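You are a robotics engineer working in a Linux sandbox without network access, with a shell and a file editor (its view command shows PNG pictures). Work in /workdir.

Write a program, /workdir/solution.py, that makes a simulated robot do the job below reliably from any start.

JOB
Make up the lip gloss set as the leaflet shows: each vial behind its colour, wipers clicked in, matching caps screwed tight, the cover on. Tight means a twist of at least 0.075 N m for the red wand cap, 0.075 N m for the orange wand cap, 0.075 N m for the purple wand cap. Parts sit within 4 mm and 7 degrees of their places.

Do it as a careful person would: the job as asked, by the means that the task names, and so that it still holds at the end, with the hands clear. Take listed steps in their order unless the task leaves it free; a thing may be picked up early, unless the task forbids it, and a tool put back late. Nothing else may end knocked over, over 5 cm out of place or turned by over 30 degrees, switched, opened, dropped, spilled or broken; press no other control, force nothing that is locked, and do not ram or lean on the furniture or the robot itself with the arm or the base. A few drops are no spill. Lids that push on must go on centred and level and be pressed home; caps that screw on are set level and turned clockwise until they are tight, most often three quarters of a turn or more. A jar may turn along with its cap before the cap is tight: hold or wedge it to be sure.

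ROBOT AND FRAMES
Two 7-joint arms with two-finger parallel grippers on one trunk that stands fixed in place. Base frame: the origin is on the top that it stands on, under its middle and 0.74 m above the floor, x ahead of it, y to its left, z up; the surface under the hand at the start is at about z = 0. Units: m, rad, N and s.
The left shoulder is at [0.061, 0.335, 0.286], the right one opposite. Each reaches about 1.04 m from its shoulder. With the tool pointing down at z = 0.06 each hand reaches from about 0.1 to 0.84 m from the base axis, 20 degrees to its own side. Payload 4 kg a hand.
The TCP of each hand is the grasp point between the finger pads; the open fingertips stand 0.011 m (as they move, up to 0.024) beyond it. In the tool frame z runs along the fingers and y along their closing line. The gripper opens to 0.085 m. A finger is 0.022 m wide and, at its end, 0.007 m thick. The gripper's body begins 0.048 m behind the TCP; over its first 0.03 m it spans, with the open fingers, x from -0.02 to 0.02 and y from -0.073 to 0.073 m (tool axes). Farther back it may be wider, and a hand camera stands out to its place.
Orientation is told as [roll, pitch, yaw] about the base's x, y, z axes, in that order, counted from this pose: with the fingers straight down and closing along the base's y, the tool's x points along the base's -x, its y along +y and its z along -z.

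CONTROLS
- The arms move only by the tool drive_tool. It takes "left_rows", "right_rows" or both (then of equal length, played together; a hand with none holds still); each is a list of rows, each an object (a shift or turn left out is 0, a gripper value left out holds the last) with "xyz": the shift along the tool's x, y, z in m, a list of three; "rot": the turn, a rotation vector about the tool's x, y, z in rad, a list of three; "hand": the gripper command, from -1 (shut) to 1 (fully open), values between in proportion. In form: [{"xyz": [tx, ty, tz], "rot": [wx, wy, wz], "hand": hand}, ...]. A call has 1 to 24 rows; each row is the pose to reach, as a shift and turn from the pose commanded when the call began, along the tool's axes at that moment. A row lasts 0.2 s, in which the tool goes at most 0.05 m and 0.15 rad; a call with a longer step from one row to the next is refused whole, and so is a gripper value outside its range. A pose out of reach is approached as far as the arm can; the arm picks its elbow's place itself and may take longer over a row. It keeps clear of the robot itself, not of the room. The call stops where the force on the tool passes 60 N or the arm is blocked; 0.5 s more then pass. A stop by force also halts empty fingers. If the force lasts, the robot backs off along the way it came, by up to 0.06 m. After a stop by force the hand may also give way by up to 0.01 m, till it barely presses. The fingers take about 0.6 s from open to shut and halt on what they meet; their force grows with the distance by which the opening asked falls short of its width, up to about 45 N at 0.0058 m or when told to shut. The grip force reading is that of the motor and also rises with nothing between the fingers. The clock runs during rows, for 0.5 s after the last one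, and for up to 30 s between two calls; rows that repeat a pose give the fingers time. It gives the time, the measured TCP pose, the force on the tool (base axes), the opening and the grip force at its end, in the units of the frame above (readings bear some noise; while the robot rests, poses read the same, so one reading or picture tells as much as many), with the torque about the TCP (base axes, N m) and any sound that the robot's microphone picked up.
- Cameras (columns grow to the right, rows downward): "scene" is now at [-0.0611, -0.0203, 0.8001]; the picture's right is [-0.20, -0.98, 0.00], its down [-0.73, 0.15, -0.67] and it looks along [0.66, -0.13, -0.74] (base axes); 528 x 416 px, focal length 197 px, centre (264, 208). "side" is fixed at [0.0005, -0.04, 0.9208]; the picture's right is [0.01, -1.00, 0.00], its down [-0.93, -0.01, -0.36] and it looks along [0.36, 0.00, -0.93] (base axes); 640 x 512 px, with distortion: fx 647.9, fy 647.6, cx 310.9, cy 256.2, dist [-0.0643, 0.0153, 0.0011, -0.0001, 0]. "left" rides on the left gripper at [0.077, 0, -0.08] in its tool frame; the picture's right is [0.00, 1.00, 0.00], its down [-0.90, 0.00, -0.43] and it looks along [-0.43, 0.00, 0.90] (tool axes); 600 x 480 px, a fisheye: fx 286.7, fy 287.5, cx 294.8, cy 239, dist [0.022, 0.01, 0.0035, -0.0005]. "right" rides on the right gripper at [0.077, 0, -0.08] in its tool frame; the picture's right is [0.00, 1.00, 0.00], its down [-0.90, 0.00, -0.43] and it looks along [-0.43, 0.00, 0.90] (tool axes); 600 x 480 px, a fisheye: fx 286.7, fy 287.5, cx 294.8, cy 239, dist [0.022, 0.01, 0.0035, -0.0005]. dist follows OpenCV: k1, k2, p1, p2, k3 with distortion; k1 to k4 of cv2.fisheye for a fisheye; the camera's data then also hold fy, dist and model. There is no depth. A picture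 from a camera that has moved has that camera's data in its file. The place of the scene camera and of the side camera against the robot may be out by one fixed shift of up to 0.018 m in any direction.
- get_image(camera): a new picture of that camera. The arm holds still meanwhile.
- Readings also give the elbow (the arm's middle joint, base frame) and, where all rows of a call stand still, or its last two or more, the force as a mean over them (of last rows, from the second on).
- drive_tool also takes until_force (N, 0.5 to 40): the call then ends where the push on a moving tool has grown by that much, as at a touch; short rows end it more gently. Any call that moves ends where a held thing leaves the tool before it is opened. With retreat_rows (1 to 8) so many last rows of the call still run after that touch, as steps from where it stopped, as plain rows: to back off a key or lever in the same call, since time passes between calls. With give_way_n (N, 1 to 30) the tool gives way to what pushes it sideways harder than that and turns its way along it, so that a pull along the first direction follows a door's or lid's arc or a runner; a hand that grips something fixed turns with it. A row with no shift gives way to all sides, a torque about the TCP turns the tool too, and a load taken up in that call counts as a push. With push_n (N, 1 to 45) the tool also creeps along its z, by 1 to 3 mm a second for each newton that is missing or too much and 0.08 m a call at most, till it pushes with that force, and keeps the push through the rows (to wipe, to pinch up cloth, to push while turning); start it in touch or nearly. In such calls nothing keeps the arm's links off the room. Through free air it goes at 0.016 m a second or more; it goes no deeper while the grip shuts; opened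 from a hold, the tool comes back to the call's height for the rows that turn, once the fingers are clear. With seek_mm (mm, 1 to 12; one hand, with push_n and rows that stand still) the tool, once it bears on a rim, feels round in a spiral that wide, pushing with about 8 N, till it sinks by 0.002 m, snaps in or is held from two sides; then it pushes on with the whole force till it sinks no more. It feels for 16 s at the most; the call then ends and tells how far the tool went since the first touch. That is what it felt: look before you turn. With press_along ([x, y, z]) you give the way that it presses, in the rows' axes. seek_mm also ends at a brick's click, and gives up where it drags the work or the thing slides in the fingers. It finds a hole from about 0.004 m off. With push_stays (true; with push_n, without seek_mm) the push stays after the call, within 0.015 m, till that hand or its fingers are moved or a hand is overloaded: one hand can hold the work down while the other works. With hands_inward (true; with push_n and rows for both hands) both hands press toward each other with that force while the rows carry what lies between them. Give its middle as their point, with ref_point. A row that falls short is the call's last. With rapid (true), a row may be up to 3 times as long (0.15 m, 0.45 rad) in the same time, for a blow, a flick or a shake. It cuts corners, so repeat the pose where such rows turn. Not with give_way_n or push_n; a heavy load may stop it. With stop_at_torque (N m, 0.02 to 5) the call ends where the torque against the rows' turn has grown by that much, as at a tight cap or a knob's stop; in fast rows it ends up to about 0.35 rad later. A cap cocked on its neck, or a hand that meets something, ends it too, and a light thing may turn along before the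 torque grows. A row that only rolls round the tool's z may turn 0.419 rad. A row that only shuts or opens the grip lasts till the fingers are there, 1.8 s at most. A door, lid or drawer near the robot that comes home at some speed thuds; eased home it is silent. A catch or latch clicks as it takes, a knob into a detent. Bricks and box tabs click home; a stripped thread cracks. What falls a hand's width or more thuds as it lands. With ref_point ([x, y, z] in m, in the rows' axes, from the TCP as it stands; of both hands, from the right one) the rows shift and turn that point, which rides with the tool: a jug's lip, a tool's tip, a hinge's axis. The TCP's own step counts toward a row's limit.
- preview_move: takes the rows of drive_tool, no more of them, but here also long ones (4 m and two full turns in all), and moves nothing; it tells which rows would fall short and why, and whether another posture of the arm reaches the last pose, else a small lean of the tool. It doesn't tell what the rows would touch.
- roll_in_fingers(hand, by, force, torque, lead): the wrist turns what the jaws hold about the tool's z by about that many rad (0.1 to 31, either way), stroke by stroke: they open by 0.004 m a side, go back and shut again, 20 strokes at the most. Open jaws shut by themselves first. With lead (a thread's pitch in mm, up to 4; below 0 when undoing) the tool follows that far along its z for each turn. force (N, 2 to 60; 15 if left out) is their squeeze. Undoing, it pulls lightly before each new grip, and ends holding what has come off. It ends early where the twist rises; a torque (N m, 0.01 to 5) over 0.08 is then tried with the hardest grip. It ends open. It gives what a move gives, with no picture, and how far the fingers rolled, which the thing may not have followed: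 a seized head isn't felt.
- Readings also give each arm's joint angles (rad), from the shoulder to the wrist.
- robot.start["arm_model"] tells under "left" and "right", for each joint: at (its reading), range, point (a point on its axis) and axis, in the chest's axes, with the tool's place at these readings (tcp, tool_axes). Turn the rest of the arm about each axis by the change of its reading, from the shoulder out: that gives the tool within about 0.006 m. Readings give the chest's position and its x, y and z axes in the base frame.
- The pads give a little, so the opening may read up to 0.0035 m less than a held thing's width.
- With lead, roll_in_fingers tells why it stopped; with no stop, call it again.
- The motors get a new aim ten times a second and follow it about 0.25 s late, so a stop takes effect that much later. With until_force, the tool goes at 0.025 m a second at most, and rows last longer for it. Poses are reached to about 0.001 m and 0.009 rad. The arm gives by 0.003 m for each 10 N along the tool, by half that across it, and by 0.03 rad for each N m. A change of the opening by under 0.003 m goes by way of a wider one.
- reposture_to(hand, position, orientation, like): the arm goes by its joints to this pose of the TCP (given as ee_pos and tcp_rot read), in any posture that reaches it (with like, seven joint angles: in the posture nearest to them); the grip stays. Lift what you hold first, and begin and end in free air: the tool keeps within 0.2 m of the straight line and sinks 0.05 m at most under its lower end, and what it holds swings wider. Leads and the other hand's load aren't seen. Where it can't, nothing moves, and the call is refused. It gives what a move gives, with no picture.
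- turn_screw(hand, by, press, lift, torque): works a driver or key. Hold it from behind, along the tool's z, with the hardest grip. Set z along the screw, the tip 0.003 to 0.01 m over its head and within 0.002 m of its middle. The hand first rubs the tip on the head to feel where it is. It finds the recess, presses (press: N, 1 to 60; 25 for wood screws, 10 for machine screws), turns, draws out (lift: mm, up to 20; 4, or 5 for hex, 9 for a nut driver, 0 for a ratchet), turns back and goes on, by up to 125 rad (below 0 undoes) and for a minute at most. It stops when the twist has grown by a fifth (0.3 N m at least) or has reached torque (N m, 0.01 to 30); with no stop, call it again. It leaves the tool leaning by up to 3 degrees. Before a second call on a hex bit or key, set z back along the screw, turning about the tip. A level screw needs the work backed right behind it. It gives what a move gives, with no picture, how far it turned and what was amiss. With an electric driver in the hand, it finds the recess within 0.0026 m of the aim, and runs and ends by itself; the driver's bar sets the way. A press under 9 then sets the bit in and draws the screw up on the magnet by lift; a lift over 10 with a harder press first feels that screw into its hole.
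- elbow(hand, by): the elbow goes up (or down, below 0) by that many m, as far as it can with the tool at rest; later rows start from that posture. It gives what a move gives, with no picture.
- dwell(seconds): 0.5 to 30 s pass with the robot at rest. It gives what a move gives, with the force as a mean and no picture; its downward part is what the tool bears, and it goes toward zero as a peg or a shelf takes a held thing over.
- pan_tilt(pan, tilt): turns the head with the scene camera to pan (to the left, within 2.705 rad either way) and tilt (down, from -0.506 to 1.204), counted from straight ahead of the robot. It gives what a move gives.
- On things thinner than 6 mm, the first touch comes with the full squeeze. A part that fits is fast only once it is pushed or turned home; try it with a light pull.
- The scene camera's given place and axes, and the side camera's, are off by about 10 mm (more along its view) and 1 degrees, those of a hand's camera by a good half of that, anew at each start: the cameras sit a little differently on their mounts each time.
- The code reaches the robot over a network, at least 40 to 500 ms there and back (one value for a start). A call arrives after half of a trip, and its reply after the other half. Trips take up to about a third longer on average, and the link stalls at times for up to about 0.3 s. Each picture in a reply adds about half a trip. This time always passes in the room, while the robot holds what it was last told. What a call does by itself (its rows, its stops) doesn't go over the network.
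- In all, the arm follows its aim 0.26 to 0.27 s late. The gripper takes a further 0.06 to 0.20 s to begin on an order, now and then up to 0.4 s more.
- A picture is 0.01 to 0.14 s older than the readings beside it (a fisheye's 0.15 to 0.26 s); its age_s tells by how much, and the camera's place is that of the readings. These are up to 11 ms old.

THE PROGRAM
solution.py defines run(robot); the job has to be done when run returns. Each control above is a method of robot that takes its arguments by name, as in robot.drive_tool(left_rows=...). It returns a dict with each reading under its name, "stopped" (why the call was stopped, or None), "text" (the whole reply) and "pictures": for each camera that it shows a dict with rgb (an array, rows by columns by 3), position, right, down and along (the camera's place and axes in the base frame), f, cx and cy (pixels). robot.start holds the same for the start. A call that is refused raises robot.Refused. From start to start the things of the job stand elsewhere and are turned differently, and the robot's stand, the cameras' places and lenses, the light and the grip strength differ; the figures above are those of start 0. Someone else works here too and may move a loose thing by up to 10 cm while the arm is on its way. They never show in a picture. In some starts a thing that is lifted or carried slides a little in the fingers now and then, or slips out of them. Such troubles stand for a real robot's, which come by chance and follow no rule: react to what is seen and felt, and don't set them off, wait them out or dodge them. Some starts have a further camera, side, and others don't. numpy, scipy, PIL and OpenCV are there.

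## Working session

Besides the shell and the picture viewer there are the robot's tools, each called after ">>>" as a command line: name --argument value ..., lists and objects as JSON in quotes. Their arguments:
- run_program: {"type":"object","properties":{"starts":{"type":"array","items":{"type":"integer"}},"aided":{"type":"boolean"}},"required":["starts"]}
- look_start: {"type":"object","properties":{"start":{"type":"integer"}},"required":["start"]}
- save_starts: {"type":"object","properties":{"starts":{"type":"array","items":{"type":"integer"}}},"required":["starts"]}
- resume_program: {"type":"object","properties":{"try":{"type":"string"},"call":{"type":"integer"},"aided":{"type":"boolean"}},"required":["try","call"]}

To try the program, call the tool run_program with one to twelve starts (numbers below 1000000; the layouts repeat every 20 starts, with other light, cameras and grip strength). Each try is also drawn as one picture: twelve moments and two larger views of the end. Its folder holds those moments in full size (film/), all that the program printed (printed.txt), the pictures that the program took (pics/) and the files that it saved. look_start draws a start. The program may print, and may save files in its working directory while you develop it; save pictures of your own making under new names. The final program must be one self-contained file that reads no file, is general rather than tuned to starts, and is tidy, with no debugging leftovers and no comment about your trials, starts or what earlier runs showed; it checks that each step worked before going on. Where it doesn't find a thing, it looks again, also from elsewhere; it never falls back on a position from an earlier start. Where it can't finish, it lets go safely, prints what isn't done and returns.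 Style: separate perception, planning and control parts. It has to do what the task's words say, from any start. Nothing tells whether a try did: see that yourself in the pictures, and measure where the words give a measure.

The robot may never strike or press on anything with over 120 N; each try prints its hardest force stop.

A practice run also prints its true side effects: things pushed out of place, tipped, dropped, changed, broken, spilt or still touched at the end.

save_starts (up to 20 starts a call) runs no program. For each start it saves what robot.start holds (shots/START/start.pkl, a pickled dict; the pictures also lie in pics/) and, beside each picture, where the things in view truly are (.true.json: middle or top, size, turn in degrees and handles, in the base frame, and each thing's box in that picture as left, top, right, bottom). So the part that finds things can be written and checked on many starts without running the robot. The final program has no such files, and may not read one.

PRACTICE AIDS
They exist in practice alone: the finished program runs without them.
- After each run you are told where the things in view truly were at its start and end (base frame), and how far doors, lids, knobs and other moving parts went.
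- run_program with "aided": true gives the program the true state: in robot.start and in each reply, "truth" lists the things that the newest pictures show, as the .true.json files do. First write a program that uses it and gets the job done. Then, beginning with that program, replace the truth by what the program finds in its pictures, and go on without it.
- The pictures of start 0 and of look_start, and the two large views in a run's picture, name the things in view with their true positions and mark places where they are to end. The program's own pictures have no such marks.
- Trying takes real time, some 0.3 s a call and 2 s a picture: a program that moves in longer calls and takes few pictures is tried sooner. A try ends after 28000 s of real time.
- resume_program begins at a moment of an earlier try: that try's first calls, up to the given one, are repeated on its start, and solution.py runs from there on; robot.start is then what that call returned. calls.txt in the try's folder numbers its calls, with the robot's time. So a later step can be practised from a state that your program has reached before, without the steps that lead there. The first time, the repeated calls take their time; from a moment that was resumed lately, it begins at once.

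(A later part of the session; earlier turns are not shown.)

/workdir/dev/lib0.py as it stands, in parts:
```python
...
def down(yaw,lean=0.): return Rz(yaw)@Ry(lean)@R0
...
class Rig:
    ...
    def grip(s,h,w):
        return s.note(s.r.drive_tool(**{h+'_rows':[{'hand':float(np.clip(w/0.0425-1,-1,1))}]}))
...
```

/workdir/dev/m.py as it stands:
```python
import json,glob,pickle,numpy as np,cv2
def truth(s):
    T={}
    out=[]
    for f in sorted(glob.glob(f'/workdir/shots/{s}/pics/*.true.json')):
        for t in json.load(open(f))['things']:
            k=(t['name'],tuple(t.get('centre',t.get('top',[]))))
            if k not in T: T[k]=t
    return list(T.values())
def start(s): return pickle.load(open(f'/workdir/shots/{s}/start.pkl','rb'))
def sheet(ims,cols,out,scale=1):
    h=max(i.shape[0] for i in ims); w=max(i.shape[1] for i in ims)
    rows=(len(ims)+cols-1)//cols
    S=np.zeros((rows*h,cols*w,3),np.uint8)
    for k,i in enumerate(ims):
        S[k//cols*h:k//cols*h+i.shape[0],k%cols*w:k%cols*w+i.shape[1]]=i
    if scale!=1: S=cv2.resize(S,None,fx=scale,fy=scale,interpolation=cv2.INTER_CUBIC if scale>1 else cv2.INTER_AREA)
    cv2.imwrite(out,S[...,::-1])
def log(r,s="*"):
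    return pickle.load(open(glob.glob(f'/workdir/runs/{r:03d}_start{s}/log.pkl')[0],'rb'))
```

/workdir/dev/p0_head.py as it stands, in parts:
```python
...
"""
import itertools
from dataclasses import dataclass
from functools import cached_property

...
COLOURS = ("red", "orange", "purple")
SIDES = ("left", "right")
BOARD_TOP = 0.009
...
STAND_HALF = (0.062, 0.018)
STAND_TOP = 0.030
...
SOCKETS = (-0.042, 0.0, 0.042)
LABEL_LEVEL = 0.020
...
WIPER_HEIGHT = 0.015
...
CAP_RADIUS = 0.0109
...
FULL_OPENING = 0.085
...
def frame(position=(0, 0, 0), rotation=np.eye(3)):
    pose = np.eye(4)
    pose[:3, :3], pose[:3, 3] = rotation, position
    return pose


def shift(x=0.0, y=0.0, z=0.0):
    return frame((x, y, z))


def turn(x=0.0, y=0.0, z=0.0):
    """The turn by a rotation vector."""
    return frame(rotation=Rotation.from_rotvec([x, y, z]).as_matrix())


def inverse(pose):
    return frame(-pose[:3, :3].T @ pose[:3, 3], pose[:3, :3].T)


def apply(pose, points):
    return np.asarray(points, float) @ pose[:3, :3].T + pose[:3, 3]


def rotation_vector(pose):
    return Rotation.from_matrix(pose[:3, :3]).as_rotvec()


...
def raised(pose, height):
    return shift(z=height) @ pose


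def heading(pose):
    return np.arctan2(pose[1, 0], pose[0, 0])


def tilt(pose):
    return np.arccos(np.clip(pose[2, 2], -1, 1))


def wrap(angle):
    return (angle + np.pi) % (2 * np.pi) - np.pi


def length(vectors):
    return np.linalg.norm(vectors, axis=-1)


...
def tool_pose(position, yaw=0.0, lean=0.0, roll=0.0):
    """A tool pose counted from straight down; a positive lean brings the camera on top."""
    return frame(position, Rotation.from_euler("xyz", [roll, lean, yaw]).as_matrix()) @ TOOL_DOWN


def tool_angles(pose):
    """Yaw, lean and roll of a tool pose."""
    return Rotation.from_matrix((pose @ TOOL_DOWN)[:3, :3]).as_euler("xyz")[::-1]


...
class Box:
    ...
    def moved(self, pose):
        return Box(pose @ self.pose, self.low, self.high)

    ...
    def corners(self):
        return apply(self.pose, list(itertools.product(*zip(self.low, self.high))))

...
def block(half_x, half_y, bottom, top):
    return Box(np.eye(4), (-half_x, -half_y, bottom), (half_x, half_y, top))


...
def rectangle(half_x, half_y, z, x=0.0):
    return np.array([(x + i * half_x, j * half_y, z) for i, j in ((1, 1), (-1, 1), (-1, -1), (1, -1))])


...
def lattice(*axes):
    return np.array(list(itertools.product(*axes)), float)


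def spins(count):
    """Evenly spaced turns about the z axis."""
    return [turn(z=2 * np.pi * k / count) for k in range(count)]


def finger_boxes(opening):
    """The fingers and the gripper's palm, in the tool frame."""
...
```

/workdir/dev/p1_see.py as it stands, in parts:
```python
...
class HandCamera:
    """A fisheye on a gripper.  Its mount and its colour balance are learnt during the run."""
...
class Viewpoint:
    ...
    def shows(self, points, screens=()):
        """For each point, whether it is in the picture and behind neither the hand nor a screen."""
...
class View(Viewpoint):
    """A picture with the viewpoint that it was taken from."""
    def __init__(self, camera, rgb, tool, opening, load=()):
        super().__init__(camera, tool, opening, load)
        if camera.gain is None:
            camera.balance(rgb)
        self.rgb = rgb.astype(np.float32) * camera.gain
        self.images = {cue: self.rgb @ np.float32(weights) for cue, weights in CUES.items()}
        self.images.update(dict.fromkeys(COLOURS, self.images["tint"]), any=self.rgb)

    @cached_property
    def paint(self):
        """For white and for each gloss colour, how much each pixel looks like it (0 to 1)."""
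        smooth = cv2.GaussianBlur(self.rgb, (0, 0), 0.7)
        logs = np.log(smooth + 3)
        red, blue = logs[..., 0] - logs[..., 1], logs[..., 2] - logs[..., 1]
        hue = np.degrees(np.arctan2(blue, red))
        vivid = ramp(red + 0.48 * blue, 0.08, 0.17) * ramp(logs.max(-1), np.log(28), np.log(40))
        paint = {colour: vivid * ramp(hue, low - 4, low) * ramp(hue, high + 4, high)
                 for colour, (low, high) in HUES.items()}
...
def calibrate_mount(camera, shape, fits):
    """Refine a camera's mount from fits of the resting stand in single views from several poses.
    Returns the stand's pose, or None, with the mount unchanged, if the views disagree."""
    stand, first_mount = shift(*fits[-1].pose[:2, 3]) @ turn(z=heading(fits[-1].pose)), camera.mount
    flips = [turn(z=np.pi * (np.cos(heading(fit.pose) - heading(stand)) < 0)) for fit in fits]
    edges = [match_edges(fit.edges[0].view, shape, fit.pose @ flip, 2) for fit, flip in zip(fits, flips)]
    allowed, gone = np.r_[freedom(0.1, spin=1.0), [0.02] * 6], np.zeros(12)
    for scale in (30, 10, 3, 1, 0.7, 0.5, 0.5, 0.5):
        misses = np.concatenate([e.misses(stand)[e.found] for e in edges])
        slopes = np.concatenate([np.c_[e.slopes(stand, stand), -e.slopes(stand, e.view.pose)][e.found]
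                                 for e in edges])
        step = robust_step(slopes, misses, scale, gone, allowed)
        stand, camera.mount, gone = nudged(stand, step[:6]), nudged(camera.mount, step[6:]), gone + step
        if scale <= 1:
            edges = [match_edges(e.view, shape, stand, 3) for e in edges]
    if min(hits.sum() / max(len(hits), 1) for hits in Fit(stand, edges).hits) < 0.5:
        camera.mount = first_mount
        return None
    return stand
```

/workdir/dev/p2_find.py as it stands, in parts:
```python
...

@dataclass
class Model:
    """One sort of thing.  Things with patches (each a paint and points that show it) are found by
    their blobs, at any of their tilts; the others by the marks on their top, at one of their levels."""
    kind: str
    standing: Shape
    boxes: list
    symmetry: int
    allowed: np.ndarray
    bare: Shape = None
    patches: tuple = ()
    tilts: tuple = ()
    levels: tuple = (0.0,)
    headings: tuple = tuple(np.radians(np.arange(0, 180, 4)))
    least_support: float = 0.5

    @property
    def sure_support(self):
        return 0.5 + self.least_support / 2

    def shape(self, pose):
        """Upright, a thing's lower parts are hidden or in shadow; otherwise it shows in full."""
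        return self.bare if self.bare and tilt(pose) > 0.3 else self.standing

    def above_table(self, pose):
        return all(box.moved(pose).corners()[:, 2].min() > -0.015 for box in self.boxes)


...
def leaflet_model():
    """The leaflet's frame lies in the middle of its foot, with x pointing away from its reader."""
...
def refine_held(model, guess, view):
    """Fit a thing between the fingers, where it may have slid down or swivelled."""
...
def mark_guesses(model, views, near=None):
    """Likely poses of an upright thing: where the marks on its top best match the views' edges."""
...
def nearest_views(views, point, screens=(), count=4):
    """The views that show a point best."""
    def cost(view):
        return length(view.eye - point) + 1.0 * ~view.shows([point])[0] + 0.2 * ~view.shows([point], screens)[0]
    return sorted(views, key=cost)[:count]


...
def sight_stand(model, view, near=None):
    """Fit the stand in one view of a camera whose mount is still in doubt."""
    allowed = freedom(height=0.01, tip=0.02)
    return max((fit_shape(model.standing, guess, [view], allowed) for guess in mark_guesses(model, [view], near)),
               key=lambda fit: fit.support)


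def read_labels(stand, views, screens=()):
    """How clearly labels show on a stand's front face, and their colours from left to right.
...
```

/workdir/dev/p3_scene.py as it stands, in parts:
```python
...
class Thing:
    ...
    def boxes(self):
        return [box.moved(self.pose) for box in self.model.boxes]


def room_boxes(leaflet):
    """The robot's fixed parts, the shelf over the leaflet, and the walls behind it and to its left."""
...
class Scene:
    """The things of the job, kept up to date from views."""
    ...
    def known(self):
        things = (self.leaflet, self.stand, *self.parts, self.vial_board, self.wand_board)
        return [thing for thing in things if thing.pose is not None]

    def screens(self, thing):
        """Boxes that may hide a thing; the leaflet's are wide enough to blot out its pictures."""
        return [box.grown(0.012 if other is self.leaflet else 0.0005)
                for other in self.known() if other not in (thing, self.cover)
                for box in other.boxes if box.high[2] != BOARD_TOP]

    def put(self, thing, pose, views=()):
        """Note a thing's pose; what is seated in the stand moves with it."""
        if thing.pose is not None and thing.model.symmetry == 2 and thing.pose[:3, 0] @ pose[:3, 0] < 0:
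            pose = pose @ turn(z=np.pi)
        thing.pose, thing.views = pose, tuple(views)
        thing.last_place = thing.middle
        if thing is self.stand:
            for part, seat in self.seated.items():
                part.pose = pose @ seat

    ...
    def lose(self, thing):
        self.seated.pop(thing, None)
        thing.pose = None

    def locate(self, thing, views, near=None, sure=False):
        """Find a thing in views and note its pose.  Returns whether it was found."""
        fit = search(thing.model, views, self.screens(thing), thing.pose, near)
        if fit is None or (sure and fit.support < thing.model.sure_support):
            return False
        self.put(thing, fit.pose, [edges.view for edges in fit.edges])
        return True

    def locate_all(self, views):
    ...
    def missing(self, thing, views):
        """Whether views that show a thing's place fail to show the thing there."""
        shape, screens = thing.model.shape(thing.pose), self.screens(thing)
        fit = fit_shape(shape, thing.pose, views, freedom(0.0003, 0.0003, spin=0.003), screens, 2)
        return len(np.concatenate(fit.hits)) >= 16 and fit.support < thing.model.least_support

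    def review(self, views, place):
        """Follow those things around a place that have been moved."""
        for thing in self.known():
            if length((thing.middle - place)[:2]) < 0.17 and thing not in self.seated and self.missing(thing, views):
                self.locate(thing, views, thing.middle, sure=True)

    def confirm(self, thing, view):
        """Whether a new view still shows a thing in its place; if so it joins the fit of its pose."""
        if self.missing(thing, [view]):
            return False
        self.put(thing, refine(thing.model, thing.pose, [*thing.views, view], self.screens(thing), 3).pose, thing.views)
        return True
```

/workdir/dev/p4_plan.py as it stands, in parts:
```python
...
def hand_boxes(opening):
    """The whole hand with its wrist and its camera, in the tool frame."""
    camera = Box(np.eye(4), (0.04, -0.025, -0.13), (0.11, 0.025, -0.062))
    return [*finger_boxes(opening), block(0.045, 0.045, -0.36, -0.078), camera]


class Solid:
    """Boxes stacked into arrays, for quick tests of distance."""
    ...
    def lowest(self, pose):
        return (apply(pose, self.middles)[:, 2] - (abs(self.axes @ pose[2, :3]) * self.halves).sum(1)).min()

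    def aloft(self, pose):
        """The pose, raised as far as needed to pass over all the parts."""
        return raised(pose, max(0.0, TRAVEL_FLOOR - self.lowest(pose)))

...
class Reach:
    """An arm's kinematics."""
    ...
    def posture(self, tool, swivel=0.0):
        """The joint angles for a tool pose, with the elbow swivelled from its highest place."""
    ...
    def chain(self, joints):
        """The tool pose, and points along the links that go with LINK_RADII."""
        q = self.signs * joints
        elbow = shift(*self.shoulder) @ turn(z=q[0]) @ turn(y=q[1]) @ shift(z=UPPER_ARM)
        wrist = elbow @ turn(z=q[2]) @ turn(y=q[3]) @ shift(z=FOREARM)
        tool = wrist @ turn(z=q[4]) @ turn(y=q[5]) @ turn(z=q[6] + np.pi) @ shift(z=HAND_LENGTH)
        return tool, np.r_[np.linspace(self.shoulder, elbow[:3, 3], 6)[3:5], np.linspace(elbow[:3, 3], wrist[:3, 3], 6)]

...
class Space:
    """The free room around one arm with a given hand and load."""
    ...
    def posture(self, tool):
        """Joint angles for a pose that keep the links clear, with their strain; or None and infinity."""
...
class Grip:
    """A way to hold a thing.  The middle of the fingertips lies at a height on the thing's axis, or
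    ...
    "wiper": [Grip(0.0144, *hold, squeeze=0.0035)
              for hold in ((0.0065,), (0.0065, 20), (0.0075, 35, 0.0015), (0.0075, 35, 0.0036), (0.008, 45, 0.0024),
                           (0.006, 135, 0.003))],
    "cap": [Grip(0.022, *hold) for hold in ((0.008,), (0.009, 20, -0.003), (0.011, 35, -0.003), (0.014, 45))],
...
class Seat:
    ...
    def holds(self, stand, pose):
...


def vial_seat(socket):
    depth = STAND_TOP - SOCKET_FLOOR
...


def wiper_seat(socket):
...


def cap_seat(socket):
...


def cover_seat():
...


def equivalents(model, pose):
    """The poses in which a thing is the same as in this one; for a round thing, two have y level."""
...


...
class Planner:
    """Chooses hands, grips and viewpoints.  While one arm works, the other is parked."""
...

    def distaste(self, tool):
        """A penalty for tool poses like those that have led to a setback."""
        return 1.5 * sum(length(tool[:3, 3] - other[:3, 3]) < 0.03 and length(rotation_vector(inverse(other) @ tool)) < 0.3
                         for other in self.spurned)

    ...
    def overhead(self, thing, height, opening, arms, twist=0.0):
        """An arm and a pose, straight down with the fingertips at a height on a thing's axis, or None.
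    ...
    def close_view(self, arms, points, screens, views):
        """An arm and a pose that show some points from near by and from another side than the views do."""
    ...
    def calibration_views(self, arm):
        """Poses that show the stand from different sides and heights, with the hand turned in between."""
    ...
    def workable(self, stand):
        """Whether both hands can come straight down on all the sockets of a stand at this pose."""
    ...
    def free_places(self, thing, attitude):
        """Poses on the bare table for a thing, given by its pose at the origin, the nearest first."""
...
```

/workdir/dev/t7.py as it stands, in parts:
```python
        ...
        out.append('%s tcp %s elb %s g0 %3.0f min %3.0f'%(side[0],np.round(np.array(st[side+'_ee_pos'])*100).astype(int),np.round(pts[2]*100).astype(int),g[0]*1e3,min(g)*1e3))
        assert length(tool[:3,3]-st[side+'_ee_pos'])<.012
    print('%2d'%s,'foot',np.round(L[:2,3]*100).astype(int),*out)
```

```bash
cd /workdir/dev && sed -i "s/        assert length(tool\[:3,3\]-st\[side+'_ee_pos'\])<.012/        out.append('fk%2.0f'%(1e3*length(tool[:3,3]-st[side+'_ee_pos'])))/" t7.py && python3 t7.py; python3 -c "
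from m import *
import numpy as np
a=start(0)['arm_model']['left']
print(a['at'],np.round(a['point'],4).tolist(),np.round(a['axis'],3).tolist(),a['tcp'])"
```

```text
 0 foot [52  2] l tcp [45 10 25] elb [24 29 67] g0  34 min  34 fk 7 r tcp [ 43 -33  25] elb [ 24 -56  58] g0  38 min  23 fk17
 1 foot [44  9] l tcp [52 29 22] elb [28 45 62] g0  14 min   7 fk12 r tcp [ 35 -13  35] elb [ 11 -31  70] g0   9 min -25 fk 5
 2 foot [51  4] l tcp [37  9 35] elb [14 29 70] g0  71 min  31 fk 3 r tcp [ 38 -26  35] elb [ 17 -50  65] g0  61 min  44 fk16
 3 foot [46 17] l tcp [39 38 31] elb [10 54 65] g0   9 min   9 fk16 r tcp [46 -3 25] elb [ 23 -22  65] g0  15 min  15 fk 2
 4 foot [47  4] l tcp [46  4 25] elb [24 24 66] g0  12 min  12 fk 4 r tcp [ 38 -26  35] elb [ 16 -50  66] g0  14 min  14 fk15
 5 foot [52 12] l tcp [42 19 30] elb [17 35 69] g0  26 min  12 fk 9 r tcp [ 42 -19  32] elb [ 18 -36  69] g0  18 min   7 fk10
 6 foot [40 -2] l tcp [37 -5 27] elb [21 21 66] g0   7 min   2 fk 4 r tcp [ 41 -55  28] elb [ 18 -35  69] g0 -14 min -14 fk 7
 7 foot [47 12] l tcp [35 14 35] elb [10 32 71] g0  44 min  11 fk 6 r tcp [ 33 -18  33] elb [  6 -33  71] g0  64 min  31 fk 2
 8 foot [46 -1] l tcp [38  0 35] elb [16 22 68] g0  12 min -36 fk 2 r tcp [ 36 -28  35] elb [ 16 -54  64] g0  28 min  28 fk14
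 9 foot [47  5] l tcp [36 12 35] elb [12 31 70] g0  30 min  -4 fk 6 r tcp [ 39 -24  31] elb [ 15 -42  69] g0  -6 min -14 fk16
10 foot [45 -5] l tcp [38 -2 27] elb [19 21 67] g0   8 min   8 fk 2 r tcp [ 39 -47  32] elb [ 12 -32  70] g0 -12 min -12 fk10
11 foot [45  9] l tcp [53 10 25] elb [30 29 63] g0  -4 min  -4 fk 7 r tcp [ 36 -28  35] elb [ 16 -54  64] g0  13 min  13 fk14
12 foot [41  5] l tcp [45  8 22] elb [25 27 66] g0   6 min   3 fk 5 r tcp [ 46 -29  27] elb [ 26 -51  60] g0   1 min   1 fk17
13 foot [47  2] l tcp [38  0 34] elb [16 22 68] g0  20 min -27 fk 2 r tcp [ 45 -37  28] elb [ 17 -25  68] g0  -4 min  -4 fk12
14 foot [35 13] l tcp [40 22 22] elb [19 39 68] g0  -7 min  -7 fk11 r tcp [ 36 -11  22] elb [ 17 -29  69] g0   4 min   3 fk 5
15 foot [45  5] l tcp [37  3 33] elb [16 25 69] g0   1 min -27 fk 2 r tcp [ 44 -32  29] elb [ 23 -54  60] g0  -2 min  -2 fk18
16 foot [41  9] l tcp [45  9 22] elb [25 28 66] g0   3 min   2 fk 6 r tcp [ 28 -25  34] elb [  4 -47  68] g0  56 min  24 fk10
17 foot [36 10] l tcp [35 13 22] elb [16 31 69] g0  18 min  16 fk 6 r tcp [ 35 -13  22] elb [ 16 -31  69] g0  18 min  17 fk 6
18 foot [46 -2] l tcp [46  5 26] elb [24 25 66] g0  -1 min  -1 fk 5 r tcp [ 41 -36  27] elb [ 18 -59  59] g0  21 min   5 fk16
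19 foot [42 -1] l tcp [45 12 22] elb [24 30 67] g0   7 min   7 fk 6 r tcp [ 29 -24  30] elb [  3 -41  70] g0  57 min  33 fk 9
[0.21014, 0.44262, -0.4866, 1.54147, 0.21555, 1.21126, 2.40821] [[0.06, 0.33, -0.1283], [0.0611, 0.3353, 0.0], [0.1506, 0.3227, 0.1901], [0.2349, 0.299, 0.3815], [0.376, 0.1635, 0.3095], [0.4496, 0.097, 0.2722], [0.4495, 0.0969, 0.1047]] [[0.0, 0.0, -1.0], [0.209, 0.978, 0.0], [0.419, -0.089, 0.904], [0.598, 0.776, -0.2], [0.696, -0.626, -0.352], [0.669, 0.743, -0.0], [-0.0, 0.0, -1.0]] [0.4495, 0.0969, -0.0373]
```

```bash
cd /workdir/dev && cat > t7.py <<'E'
from dv import *
for s in range(20):
    st=start(s); T={t['name']:t for t in truth(s)}
    lf=T['gloss set leaflet']; L=shift(*lf['centre'][:2])@turn(z=np.radians(lf['yaw']+90))@shift(-.0965)
    obs=room_boxes(L)+[b.moved(L) for b in leaflet_model().boxes]
    out=[]
    for side in SIDES:
        R=Reach(st['arm_model'][side],st['chest position']); q=np.array(st[side+'_joint angles'])
        sp=Space(R,hand_boxes(.085),obs); p=st[side+'_ee_pos']; e=R.posture(R.park)
        for X,Z in((.30,.22),(.30,.17)):
            H=tool_pose((min(p[0],X),p[1],Z))
            h=min((R.posture(H,w) for w in np.linspace(-1.5,1.5,61)),key=lambda x:length(x-q))
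            g=[sp.gap(x) for x in np.linspace(q,h,20)]; g2=[sp.gap(x) for x in np.linspace(h,e,20)]
            out.append('%s g0 %3.0f min %3.0f %3.0f d%.1f |'%(side[0],g[0]*1e3,min(g)*1e3,min(g2)*1e3,length(h-q)))
    print('%2d'%s,*out)
E
python3 t7.py
```

```text
 0 l g0  34 min  34  44 d0.6 | l g0  34 min  34  42 d0.7 | r g0  38 min  38  44 d2.4 | r g0  38 min  38  17 d1.1 |
 1 l g0  14 min  10  44 d1.3 | l g0  14 min  14  39 d1.2 | r g0   9 min   9  44 d0.7 | r g0   9 min   9  43 d0.9 |
 2 l g0  71 min  71  44 d0.7 | l g0  71 min  44  44 d0.9 | r g0  61 min  61  44 d0.7 | r g0  61 min  44  44 d0.9 |
 3 l g0   9 min   9  44 d0.6 | l g0   9 min   9  44 d0.7 | r g0  15 min  15  44 d0.6 | r g0  15 min  15  44 d0.7 |
 4 l g0  12 min  12  44 d0.6 | l g0  12 min  12  44 d0.8 | r g0  14 min  14  44 d0.7 | r g0  14 min  14  44 d0.9 |
 5 l g0  26 min  26  44 d0.6 | l g0  26 min  26  40 d0.8 | r g0  18 min  18  44 d0.8 | r g0  18 min  18  38 d0.9 |
 6 l g0   7 min   7  41 d0.4 | l g0   7 min   7  39 d0.5 | r g0 -14 min -14  44 d0.5 | r g0 -14 min -14  41 d0.7 |
 7 l g0  44 min  44  44 d0.7 | l g0  44 min  44  43 d0.9 | r g0  64 min  64  44 d0.6 | r g0  64 min  44  44 d0.8 |
 8 l g0  12 min  12  44 d0.7 | l g0  12 min  12  44 d0.8 | r g0  28 min  28  44 d0.6 | r g0  28 min  28  44 d0.9 |
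 9 l g0  30 min  30  44 d0.6 | l g0  30 min  30  43 d0.9 | r g0  -6 min  -6  44 d0.8 | r g0  -6 min  -6  29 d0.8 |
10 l g0   8 min   8  22 d0.4 | l g0   8 min   8  22 d0.5 | r g0 -12 min -12  44 d0.6 | r g0 -12 min -12  40 d0.8 |
11 l g0  -4 min  -7  44 d1.0 | l g0  -4 min  -4  40 d1.1 | r g0  13 min  13  44 d0.6 | r g0  13 min  13  44 d0.9 |
12 l g0   6 min   6  44 d0.6 | l g0   6 min   6  43 d0.7 | r g0   1 min  -2  44 d1.6 | r g0   1 min   1  18 d1.1 |
13 l g0  20 min  20  44 d0.6 | l g0  20 min  20  44 d0.8 | r g0  -4 min  -4  44 d0.9 | r g0  -4 min  -4  42 d0.9 |
14 l g0  -7 min  -8  44 d0.9 | l g0  -7 min  -7  40 d0.5 | r g0   4 min   4  32 d0.2 | r g0   4 min   4  40 d0.4 |
15 l g0   1 min   1  44 d0.6 | l g0   1 min   1  44 d0.8 | r g0  -2 min  -2  44 d2.4 | r g0  -2 min  -2  17 d1.1 |
16 l g0   3 min   3  44 d0.6 | l g0   3 min   3  42 d0.7 | r g0  56 min  49  44 d0.7 | r g0  56 min  44  43 d1.1 |
17 l g0  18 min  18  44 d0.2 | l g0  18 min  18  39 d0.4 | r g0  18 min  18  44 d0.2 | r g0  18 min  18  41 d0.4 |
18 l g0  -1 min  -1  44 d0.7 | l g0  -1 min  -1  43 d0.8 | r g0  21 min  21  44 d0.5 | r g0  21 min  21  44 d0.6 |
19 l g0   7 min   7  44 d0.5 | l g0   7 min   7  42 d0.6 | r g0  57 min  56  44 d0.5 | r g0  57 min  44  42 d0.8 |
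```

```bash
cd /workdir/dev && python3 - <<'E'
p=open('p1_see.py').read()
p=p.replace('''    @cached_property
    def paint(self):''','''    def unloaded(self):
        """The same view, in which the hand's load counts as hiding nothing."""
        view = copy.copy(self)
        view.load = []
        return view

    @cached_property
    def paint(self):''')
open('p1_see.py','w').write(p)
p=open('p0_head.py').read()
p=p.replace('import itertools\n','import copy\nimport itertools\n')
open('p0_head.py','w').write(p)
p=open('p3_scene.py').read()
p=p.replace('box.high[2] != BOARD_TOP','box.high[2] > BOARD_TOP')
open('p3_scene.py','w').write(p)
p=open('p4_plan.py').read()
p=p.replace('''(0.008, 45, 0.0024),
                           (0.006, 135, 0.003))],''','''(0.008, 45, 0.0024))]
    + [Grip(0.0112, 0.006, 135, 0.003, squeeze=0.0035)],''')
p=p.replace('''@dataclass
class Pick:''','''def between_pads(held):
    """A thing's pose in the tool frame once the pads have centred it and squared it to themselves."""
    squared = shift(held[0, 3], 0, held[2, 3]) @ turn(y=np.arctan2(held[0, 2], held[2, 2]))
    return max((squared @ spin for spin in spins(4)), key=lambda pose: pose[:3, 0] @ held[:3, 0])


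@dataclass
class Pick:''')
open('p4_plan.py','w').write(p)
E
cat > p5_ctrl.py <<'E'
# ======================================================================================
# Control
# ======================================================================================

ARM_GIVE = np.array([0.00015, 0.00015, 0.00035])
TIGHT_TWIST = 0.11


class Setback(Exception):
    """A step did not go as planned; the job looks again and tries once more."""


class Link:
    """Calls the robot, keeps its newest readings and counts the snaps that it has heard."""

    def __init__(self, robot):
        self.robot = robot
        self.readings = dict(robot.start)
        self.snaps = 0

    def call(self, control, **arguments):
        try:
            reply = getattr(self.robot, control)(**arguments)
        except self.robot.Refused as refusal:
            raise Setback(f"{control} was refused: {refusal}") from refusal
        if "clock" in reply:
            self.readings = {**self.readings, **reply}
        self.snaps += "snap" in reply["text"]
        return reply


def paced(start, goal, step):
    """One pose for each row on the straight way to a goal, easing in and out."""
    way, turned = goal[:3, 3] - start[:3, 3], rotation_vector(inverse(start) @ goal)
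    steps = max(length(way) / step, length(turned) / 0.1, 0.1)
    count = int(np.ceil(steps + min(2.0, steps)))
    speeds = np.minimum(np.minimum(np.arange(1, count + 1), np.arange(count, 0, -1)), 3)
    return [shift(*share * way) @ start @ turn(*share * turned) for share in np.cumsum(speeds) / speeds.sum()]


@dataclass
class Load:
    """A held thing, its pose in the tool frame, and the pose that it was taken from."""
    thing: Thing
    pose: np.ndarray
    grip: Grip
    origin: np.ndarray


class Arm:
    """One arm with its gripper and its camera."""

    def __init__(self, link, side):
        start = link.robot.start
        self.link, self.side = link, side
        self.reach = Reach(start["arm_model"][side], start["chest position"])
        self.camera = HandCamera(start["pictures"][side])
        self.aim = self.pose
        self.load = None

    def reading(self, name):
        return self.link.readings[f"{self.side}_{name}"]

    @property
    def pose(self):
        return tool_pose(self.reading("ee_pos"), *self.reading("tcp_rot")[::-1])

    @property
    def unloaded_pose(self):
        """Where the tool would be if the arm did not give way to the force on it."""
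        push = self.reading("force") @ self.pose[:3, :3]
        return self.pose @ shift(*(-ARM_GIVE * push * (abs(push) > 2)))

    @property
    def joints(self):
        return np.array(self.reading("joint angles"))

    @property
    def opening(self):
        return self.reading("gripper_width")

    @property
    def load_boxes(self):
        return [box.moved(self.load.pose) for box in self.load.thing.model.boxes] if self.load else []

    def is_at(self, pose):
        offset = inverse(self.pose) @ pose
        return length(offset[:3, 3]) < 0.004 and length(rotation_vector(offset)) < 0.05

    def look(self):
        picture = self.link.call("get_image", camera=self.side)["pictures"][self.side]
        return View(self.camera, picture["rgb"], self.pose, self.opening, self.load_boxes)

    def grips(self, grip):
        """Whether the opening is that of fingers that have halted on the thing."""
        return grip.width - grip.squeeze + 0.001 < self.opening < grip.width + 0.004

    def check_load(self, since):
        """Raise a setback if the load has slipped out since the tool was at an earlier pose."""
        if self.load and not self.grips(self.load.grip):
            thing, self.load = self.load.thing, None
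            thing.last_place = (since[:3, 3] + self.pose[:3, 3]) / 2
            raise Setback(f"the {thing.name} slipped out of the fingers")

    def reposture(self, joints, tool=None):
        """Go by a straight line in the joints to a posture, or to a pose in the posture nearest to it."""
        since, tool = self.pose, self.reach.chain(joints)[0] if tool is None else tool
        stopped = self.link.call("reposture_to", hand=self.side, position=tool[:3, 3].tolist(),
                                 orientation=tool_angles(tool)[::-1].tolist(), like=joints.tolist())["stopped"]
        self.aim = self.pose
        self.check_load(since)
        if stopped:
            raise Setback(f"the {self.side} arm was stopped: {stopped}")

    def drive(self, poses, opening=None, **options):
        """Play one row for each pose.  Returns why the rows were stopped, or None."""
        hand = {} if opening is None else {"hand": float(2 * opening / FULL_OPENING - 1)}
        for first in range(0, len(poses), 24):
            since, part = self.pose, poses[first:first + 24]
            steps = [inverse(self.aim) @ pose for pose in part]
            rows = [{"xyz": step[:3, 3].tolist(), "rot": rotation_vector(step).tolist(), **hand} for step in steps]
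            reply = self.link.call("drive_tool", **{f"{self.side}_rows": rows}, **options)
            stopped = reply["stopped"] or ("out of reach" if "out of reach" in reply["text"] else None)
            self.aim = self.unloaded_pose if stopped or "push_n" in options else part[-1]
            self.check_load(since)
            if stopped:
                return stopped
        return None

    def set_opening(self, opening):
        self.drive([self.aim], opening)

    def glide(self, goal, step=0.02, **options):
        """Go straight to a pose through free air."""
        stopped = self.drive(paced(self.aim, goal, step) + [goal], **options)
        if stopped:
            raise Setback(f"the {self.side} arm was stopped: {stopped}")

    def descend(self, goal):
        """Go straight to a pose among the parts, ready to stop at a touch."""
        self.glide(goal, 0.005, until_force=4)

    def feel(self, goal, force=4, step=0.0015):
        """Creep toward a pose until the tool is pushed back.  Returns whether it was."""
        return self.drive(paced(self.aim, goal, step), until_force=force) is not None

    def settle(self, goal, point=(0, 0, 0), tolerance=0.0004):
        """Correct in free air until a point that rides with the tool is where the goal puts it."""
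        for _ in range(4):
            miss = apply(goal, point) - apply(self.pose, point)
            turned = length(rotation_vector(inverse(self.pose) @ goal))
            if length(miss[:2]) < tolerance and abs(miss[2]) < 0.001 and turned < 0.01:
                break
            self.aim = shift(*-miss) @ goal if turned < 0.01 else self.pose
            self.drive([goal] * 2)

    def grasp(self, thing, grip):
        self.set_opening(grip.width - grip.squeeze)
        if not self.grips(grip):
            self.set_opening(grip.opening)
            raise Setback(f"the fingers missed the {thing.name}")
        self.load = Load(thing, between_pads(inverse(self.pose) @ thing.pose), grip, thing.pose)

    def release(self):
        """Let go of the load.  Returns its pose at that moment."""
        load, pose, self.load = self.load, self.pose @ self.load.pose, None
        self.set_opening(load.grip.opening - 0.003)
        return pose

    def twist(self, count):
        """The mean of so many readings of the torque against a clockwise turn."""
        return np.mean([self.link.call("dwell", seconds=0.5)[f"{self.side}_ft_torque"][2] for _ in range(count)])

    def run_down(self):
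        """Spin a cap down its thread.  Returns whether the twist rose."""
        reply = self.link.call("roll_in_fingers", hand=self.side, by=16.0, force=15.0, torque=0.1, lead=2.0)
        self.aim = self.pose
        return "twist" in (reply["stopped"] or "")

    def tighten(self, width):
        """Turn a cap on in small steps, bearing down so that the stand stays put.  Returns whether it is tight."""
        self.set_opening(width - 0.005)
        for _ in range(24):
            self.drive([self.aim @ turn(z=0.025)] * 2, push_n=8)
            if self.reading("ft_torque")[2] > 0.7 * TIGHT_TWIST and self.twist(6) > TIGHT_TWIST:
                return True
        return False


E
cat > p6_job.py <<'E'
# ======================================================================================
# The job
# ======================================================================================

ATTEMPTS = 6
SWEEP = ((0.33, 0.36, 3.1), (0.30, 0.20, 2.9), (0.27, 0.04, 2.6), (0.25, 0.04, 1.6), (0.31, 0.20, 1.6))
SEARCH_SPOTS = lattice(np.arange(0.10, 0.63, 0.13), np.arange(-0.52, 0.66, 0.13), [0.02])
AIM_OFFSETS = 0.001 * np.array([(0, 0), (1, 0), (-1, 0), (0, 1), (0, -1), (1.5, 1), (-1.5, -1), (1.5, -1), (-1.5, 1)])
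HOVER = 0.014
PRESS_OPENING = 0.004
SCREW_OPENING = 0.032


class Worker:
    """Moves the arms about, looks at things, takes them up and sets them down."""

    def __init__(self, robot):
        self.link = Link(robot)
        self.arms = [Arm(self.link, side) for side in SIDES]
        self.scene = Scene()
        self.planner = Planner(self.scene, self.arms)
        self.active = self.arms[0]

    def unfold(self):
        """Draw the hands back and down, out from under the shelf, and park them."""
        for arm in self.arms:
            x, y = arm.pose[:2, 3]
            arm.reposture(arm.joints, frame((min(x, 0.30), y, 0.18), arm.pose[:3, :3]))
            arm.reposture(arm.reach.posture(arm.reach.park))

    def move(self, arm, goal):
        """Rise above the parts and cross over to above a pose."""
        space = self.planner.space(arm)
        if not arm.is_at(space.body.aloft(arm.pose)):
            arm.glide(space.body.aloft(arm.aim))
        if not arm.is_at(space.body.aloft(goal)):
            route = space.route(arm.joints, space.body.aloft(goal))
            if route is None:
                raise Setback(f"the {arm.side} arm has no clear way")
            for joints in route:
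                arm.reposture(joints)

    def travel(self, arm, goal):
        if arm is not self.active:
            self.move(self.active, self.active.reach.park)
            self.active = arm
        with self.planner.trying(goal):
            self.move(arm, goal)

    def free_arms(self):
        """The arms that may be sent to look, the active one first."""
        return [self.active] + [arm for arm in self.arms if arm is not self.active and not self.active.load]

    def look_at(self, points, screens, views, arms):
        arm, tool = self.planner.close_view(arms, points, screens, views)
        if tool is None:
            return []
        self.travel(arm, tool)
        return [arm.look()]

    def sweep(self, arm):
        """Pictures of an arm's half of the table."""
        views, side = [], np.sign(arm.reach.shoulder[1])
        for tool in [arm.reach.park] + [tool_pose((x, side * y, 0.18), side * yaw) for x, y, yaw in SWEEP]:
            self.travel(arm, tool)
            views.append(arm.look())
        return views

    def calibrate(self, arm):
        """Learn a hand camera's mount, and the stand's pose, from pictures of the stand."""
        stand, fits = self.scene.stand, []
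        for tool in self.planner.calibration_views(arm):
            self.travel(arm, tool)
            fits.append(sight_stand(stand.model, arm.look(), stand.middle))
        sound = [fit for fit in fits if fit.support > stand.model.least_support]
        pose = calibrate_mount(arm.camera, stand.model.standing, sound) if len(sound) >= 4 else None
        if pose is None:
            if sound:
                self.scene.put(stand, on_table(sound[-1].pose))
            raise Setback(f"the {arm.side} camera's pictures of the stand disagree")
        self.scene.put(stand, pose, [fit.edges[0].view for fit in sound])
        return list(stand.views)

    def seek(self, thing):
        """Search the table for a lost thing, outward from where it was last known to be."""
        views, spots = [], list(SEARCH_SPOTS)
        while spots:
            here = self.active.pose[:3, 3]
            spot = spots.pop(np.argmin([length(s - thing.last_place) + 0.4 * length(s - here) for s in spots]))
            near = [view for view in views if length(view.eye - spot) < 0.27 and view.shows([spot])[0]]
            if len(near) < 3:
                views += self.look_at([spot], (), near, self.free_arms())
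                if len(views) > 1 and self.scene.locate(thing, nearest_views(views, spot, count=5)):
                    return
        raise Setback(f"the {thing.name} is nowhere to be seen")

    def inspect(self, thing):
        """Measure a thing's pose from close by, and catch up with changes around it."""
        for _ in range(4):
            if thing.pose is None:
                self.seek(thing)
            expected, views = thing.middle, []
            points = apply(thing.pose, thing.model.landmarks)
            for k in range(2 if tilt(thing.pose) < 0.1 else 3):
                views += self.look_at(points, self.scene.screens(thing), views, self.free_arms()[:1 if k else 2])
            if not self.scene.track(thing, views):
                self.scene.lose(thing)
            elif length(thing.middle - expected) < 0.03:
                return
        raise Setback(f"the {thing.name} could not be measured")

    def take(self, thing, pick):
        arm = pick.arm
        self.travel(arm, pick.tool)
        with self.planner.trying(pick.tool):
            arm.set_opening(pick.grip.opening)
            depth = max(box.corners()[:, 2].max() for box in thing.boxes) - Solid(finger_boxes(arm.opening)).lowest(pick.tool)
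            arm.descend(raised(pick.tool, depth + HOVER))
        planned = thing.pose
        if not self.scene.confirm(thing, arm.look()):
            raise Setback(f"the {thing.name} is no longer where it was")
        tool = shift(*thing.middle - apply(planned, thing.model.standing.middle)) @ pick.tool
        with self.planner.trying(pick.tool):
            arm.descend(tool)
            arm.settle(tool, tolerance=0.0007)
            arm.grasp(thing, pick.grip)
        self.scene.lose(thing)
        arm.glide(raised(arm.aim, 0.02), 0.006)

    def placing(self, arm, goal):
        load = arm.load
        cost, tool = self.planner.placing(arm, load.thing, load.pose, load.grip.opening, goal)
        if cost == np.inf:
            raise Setback(f"the {arm.side} hand can't bring the {load.thing.name} to its place")
        return tool

    def measure_load(self, arm, view):
        fit = refine_held(arm.load.thing.model, view.tool @ arm.load.pose, view.unloaded())
        if fit.support > 0.4:
            arm.load.pose = inverse(view.tool) @ fit.pose

    def let_go(self, arm):
        self.scene.put(arm.load.thing, arm.release())

    def set_down(self, arm, goal):
        """Lower the load until it rests at a pose, and let go."""
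        tool = self.placing(arm, goal)
        self.travel(arm, tool)
        if not arm.feel(raised(tool, HOVER), step=0.005):
            arm.feel(raised(tool, -0.003))
        self.let_go(arm)

    def hover(self, arm, seat):
        """Hold the load just over a seat, having seen that the stand is still there.
        Returns the load's pose in the seat, turned as it is held."""
        stand = self.scene.stand
        for _ in range(3):
            tool = self.placing(arm, raised(stand.pose @ seat.pose, seat.rest))
            self.travel(arm, tool)
            if not arm.feel(raised(tool, seat.entry + HOVER - seat.rest), step=0.005):
                view = arm.look()
                self.measure_load(arm, view)
                if self.scene.confirm(stand, view.unloaded() if arm.load.thing is self.scene.cover else view):
                    held = arm.pose @ arm.load.pose
                    return max(equivalents(arm.load.thing.model, stand.pose @ seat.pose),
                               key=lambda pose: pose[:3, 0] @ held[:3, 0])
            self.inspect(stand)
        raise Setback("the stand is not where it was")

    def insert(self, arm, seat):
        """Lower the load into a seat and let go; where it lands on a rim, try a little to the side."""
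        for offset in AIM_OFFSETS:
            goal = self.hover(arm, seat)
            tool, foot = goal @ shift(*offset) @ inverse(arm.load.pose), arm.load.pose[:3, 3]
            for height in sorted({seat.entry, seat.catch}, reverse=True):
                if arm.feel(raised(tool, height + 0.004), step=0.003):
                    break
                arm.settle(raised(tool, height + 0.004), foot)
            else:
                touched = arm.feel(raised(tool, -0.006))
                if touched and (arm.pose @ arm.load.pose)[2, 3] < goal[2, 3] + seat.rest:
                    self.let_go(arm)
                    return
        raise Setback(f"the {arm.load.thing.name} does not go in")

    def put_back(self):
        """Return whatever is held to where it was taken from."""
        for arm in self.arms:
            if arm.load:
                self.set_down(arm, arm.load.origin)

    def reach_onto(self, thing, height, opening, twist=0.0):
        """Bring an empty hand straight over a seated thing.  Returns the arm and the tool pose at
        which the fingertips are at the given height."""
        choice = self.planner.overhead(thing, height, opening, self.free_arms(), twist)
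        if choice is None:
            raise Setback(f"no hand can come down on the {thing.name}")
        arm, tool = choice
        self.travel(arm, tool)
        arm.set_opening(opening)
        arm.descend(raised(tool, 0.025))
        if not self.scene.confirm(self.scene.stand, arm.look()):
            raise Setback("the stand is no longer where it was")
        return arm, tool


class Job(Worker):
    """The steps of the job.  Each looks first, does what is still to do, and checks the result."""

    def __init__(self, robot):
        super().__init__(robot)
        self.views = []
        self.sockets = {}

    def steps(self):
        yield "survey the table", self.survey
        for arm in self.arms[::-1]:
            yield f"calibrate the {arm.side} camera", lambda arm=arm: self.views.extend(self.calibrate(arm))
        yield "find the parts", lambda: self.scene.locate_all(self.views)
        yield "bring the stand within reach", self.prepare_stand
        yield "read the stand's labels", self.read_stand
        for step, words in ((self.fit_vial, "stand the {} vial behind its colour"),
                            (self.fit_wiper, "click a wiper into the {} vial"), (self.fit_cap, "screw the {} cap tight")):
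            for colour in COLOURS:
                yield words.format(colour), partial(step, colour)
        yield "put the cover on", self.fit_cover

    def attempt(self, step):
        for remaining in reversed(range(ATTEMPTS)):
            try:
                self.put_back()
                return step()
            except Setback as setback:
                if not remaining:
                    raise
                print(f"Trying again: {setback}")

    def survey(self):
        """Get a first idea of where the leaflet and the stand are."""
        scene = self.scene
        self.views = [view for arm in self.arms for view in self.sweep(arm)]
        scene.leaflet.pose = mark_guesses(scene.leaflet.model, self.views)[0]
        scene.room = room_boxes(scene.leaflet.pose)
        fit = max((sight_stand(scene.stand.model, view) for view in self.views), key=lambda fit: fit.support)
        if fit.support < scene.stand.model.least_support:
            raise Setback("the stand is nowhere to be seen")
        scene.put(scene.stand, on_table(fit.pose))

    def make_stand_workable(self):
        """Move the stand, no farther than needed, if the hands can't work on it where it is."""
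        stand = self.scene.stand
        if self.planner.workable(stand.pose):
            return False
        self.inspect(stand)
        places = self.planner.free_places(stand, turn(z=heading(stand.pose)))
        self.relocate(stand, filter(self.planner.workable, places))
        return True

    def relocate(self, thing, places):
        for place in itertools.islice(places, 12):
            pick = self.planner.pick(thing, place)
            if pick:
                self.take(thing, pick)
                self.set_down(pick.arm, place)
                self.inspect(thing)
                return
        raise Setback(f"no hand can take hold of the {thing.name}")

    def prepare_stand(self):
        if self.make_stand_workable():
            self.views = [view for arm in self.arms[::-1] for view in self.calibrate(arm)]

    def read_stand(self):
        """Tell the stand's front from its back, and note which socket lies behind which colour."""
        stand, views = self.scene.stand, list(self.scene.stand.views)
        for spin in 2 * spins(2):
            screens = self.scene.screens(stand)
            for front in (stand.pose @ half_turn for half_turn in spins(2)):
                clarity, colours = read_labels(front, views, screens)
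                if clarity > 0.12:
                    stand.pose, self.sockets = front, dict(zip(colours, SOCKETS))
                    return
            labels = apply(stand.pose @ spin, lattice(SOCKETS, [-STAND_HALF[1] - 0.001], [LABEL_LEVEL]))
            eaves = block(*np.add(STAND_HALF, 0.005), STAND_TOP, STAND_TOP + 0.001).moved(stand.pose)
            views += self.look_at(labels, [eaves, *screens], views[-1:], self.free_arms())
        self.inspect(stand)
        raise Setback("the stand's labels can't be read")

    def install(self, part, seat):
        """Bring a part to its seat, unless it is seen there already."""
        stand = self.scene.stand
        if stand.pose is None:
            self.inspect(stand)
        self.inspect(part)
        if not seat.holds(stand.pose, part.pose):
            pick = self.planner.pick(part, raised(stand.pose @ seat.pose, seat.rest))
            if pick is None:
                if not self.make_stand_workable():
                    self.relocate(part, self.planner.free_places(part, lying(part.model)))
                raise Setback(f"the {part.name} could not be brought to its place in one move")
            self.take(part, pick)
            self.insert(pick.arm, seat)
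            self.inspect(part)
        if not seat.holds(stand.pose, part.pose):
            raise Setback(f"the {part.name} is not in its place")
        self.scene.seat(part)

    def fit_vial(self, colour):
        self.install(self.scene.vials[colour], vial_seat(self.sockets[colour]))

    def fit_wiper(self, colour):
        wiper, seat, snaps = self.scene.wipers[colour], wiper_seat(self.sockets[colour]), self.link.snaps
        self.install(wiper, seat)
        arm, tool = self.reach_onto(wiper, seat.pose[2, 3] + WIPER_HEIGHT, PRESS_OPENING)
        for force in (8, 16, 24):
            arm.feel(raised(tool, -0.012), force)
            home = abs(arm.pose[2, 3] - tool[2, 3]) < 0.0013
            if home and self.link.snaps > snaps:
                break
        arm.set_opening(SCREW_OPENING)
        if not home:
            raise Setback(f"the {colour} vial's wiper has not clicked in")
        wiper.pose = shift(*wiper.pose[:2, 3], seat.pose[2, 3])
        self.scene.seat(wiper)

    def fit_cap(self, colour):
        cap, seat = self.scene.caps[colour], cap_seat(self.sockets[colour])
        self.install(cap, seat)
        arm, tool = self.reach_onto(cap, seat.pose[2, 3] + 0.019, SCREW_OPENING, twist=1.0)
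        arm.descend(tool)
        arm.settle(tool)
        tight = arm.run_down() and arm.tighten(2 * CAP_RADIUS)
        arm.set_opening(SCREW_OPENING)
        self.inspect(cap)
        if not tight or abs(cap.pose[2, 3] - seat.pose[2, 3]) > 0.002:
            raise Setback(f"the {colour} cap is not screwed down tight")
        self.scene.seat(cap)

    def fit_cover(self):
        self.install(self.scene.cover, cover_seat())

    def withdraw(self):
        self.move(self.active, self.active.reach.park)


def run(robot):
    job = Job(robot)
    job.unfold()
    steps = list(job.steps())
    try:
        while steps:
            job.attempt(steps[0][1])
            steps.pop(0)
        print("The set is made up.")
    except Setback as setback:
        print(f"Stopped, as {setback}.  Still to do: {'; '.join(words for words, _ in steps)}.")
    job.attempt(job.withdraw)
E
python3 - <<'E'
p=open('/workdir/dev/p0_head.py').read()
p=p.replace('from dataclasses import dataclass\nfrom functools import cached_property','from contextlib import contextmanager\nfrom dataclasses import dataclass\nfrom functools import cached_property, partial')
p=p.replace('''def wrap(angle):
    return (angle + np.pi) % (2 * np.pi) - np.pi
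''','''def on_table(pose):
    return shift(*pose[:2, 3]) @ turn(z=heading(pose))
''')
open('/workdir/dev/p0_head.py','w').write(p)
p=open('/workdir/dev/p1_see.py').read()
p=p.replace('shift(*fits[-1].pose[:2, 3]) @ turn(z=heading(fits[-1].pose))','on_table(fits[-1].pose)')
open('/workdir/dev/p1_see.py','w').write(p)
p=open('/workdir/dev/p2_find.py').read()
p=p.replace('''    def shape(self, pose):
''','''    @property
    def landmarks(self):
        """Points around its top and at its middle that a good view of the thing shows."""
        box = self.boxes[0]
        return np.r_[rectangle(*box.high), [self.standing.middle]]

    def shape(self, pose):
''')
open('/workdir/dev/p2_find.py','w').write(p)
p=open('/workdir/dev/p3_scene.py').read()
a=p.index('    def review('); b=p.index('    def confirm(')
p=p[:a]+'''    def track(self, thing, views):
        """Find a thing again in close views, and follow the things around it that have been moved.
        Returns whether it was found."""
        for other in self.known():
            distance = length((other.middle - thing.middle)[:2])
            if other is self.stand and other is not thing and distance < 0.06:
                self.locate(other, views)
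            elif other is not thing and other not in self.seated and distance < 0.17 and self.missing(other, views):
                self.locate(other, views, other.middle, sure=True)
        self.seated.pop(thing, None)
        return self.locate(thing, views)

'''+p[b:]
p=p.replace('''        thing.pose, thing.views = pose, tuple(views)
''','''        thing.pose, thing.views = on_table(pose) if thing is self.stand else pose, tuple(views)
''').replace('part.pose = pose @ seat','part.pose = thing.pose @ seat')
open('/workdir/dev/p3_scene.py','w').write(p)
p=open('/workdir/dev/p4_plan.py').read()
p=p.replace('''    def distaste(self, tool):''','''    @contextmanager
    def trying(self, tool):
        """Remember a tool pose as one to avoid, unless the enclosed moves succeed."""
        self.spurned.append(tool)
        yield
        self.spurned.pop()

    def distaste(self, tool):''')
p=p.replace('''def between_pads(''','''def lying(model):
    """The pose of a thing that lies on its side at the origin."""
    return shift(z=model.boxes[0].high[0] + 0.005) @ turn(y=np.pi / 2)


def between_pads(''')
open('/workdir/dev/p4_plan.py','w').write(p)
E
grep -n "wrap(" p*.py
```

```text
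(no output)
```

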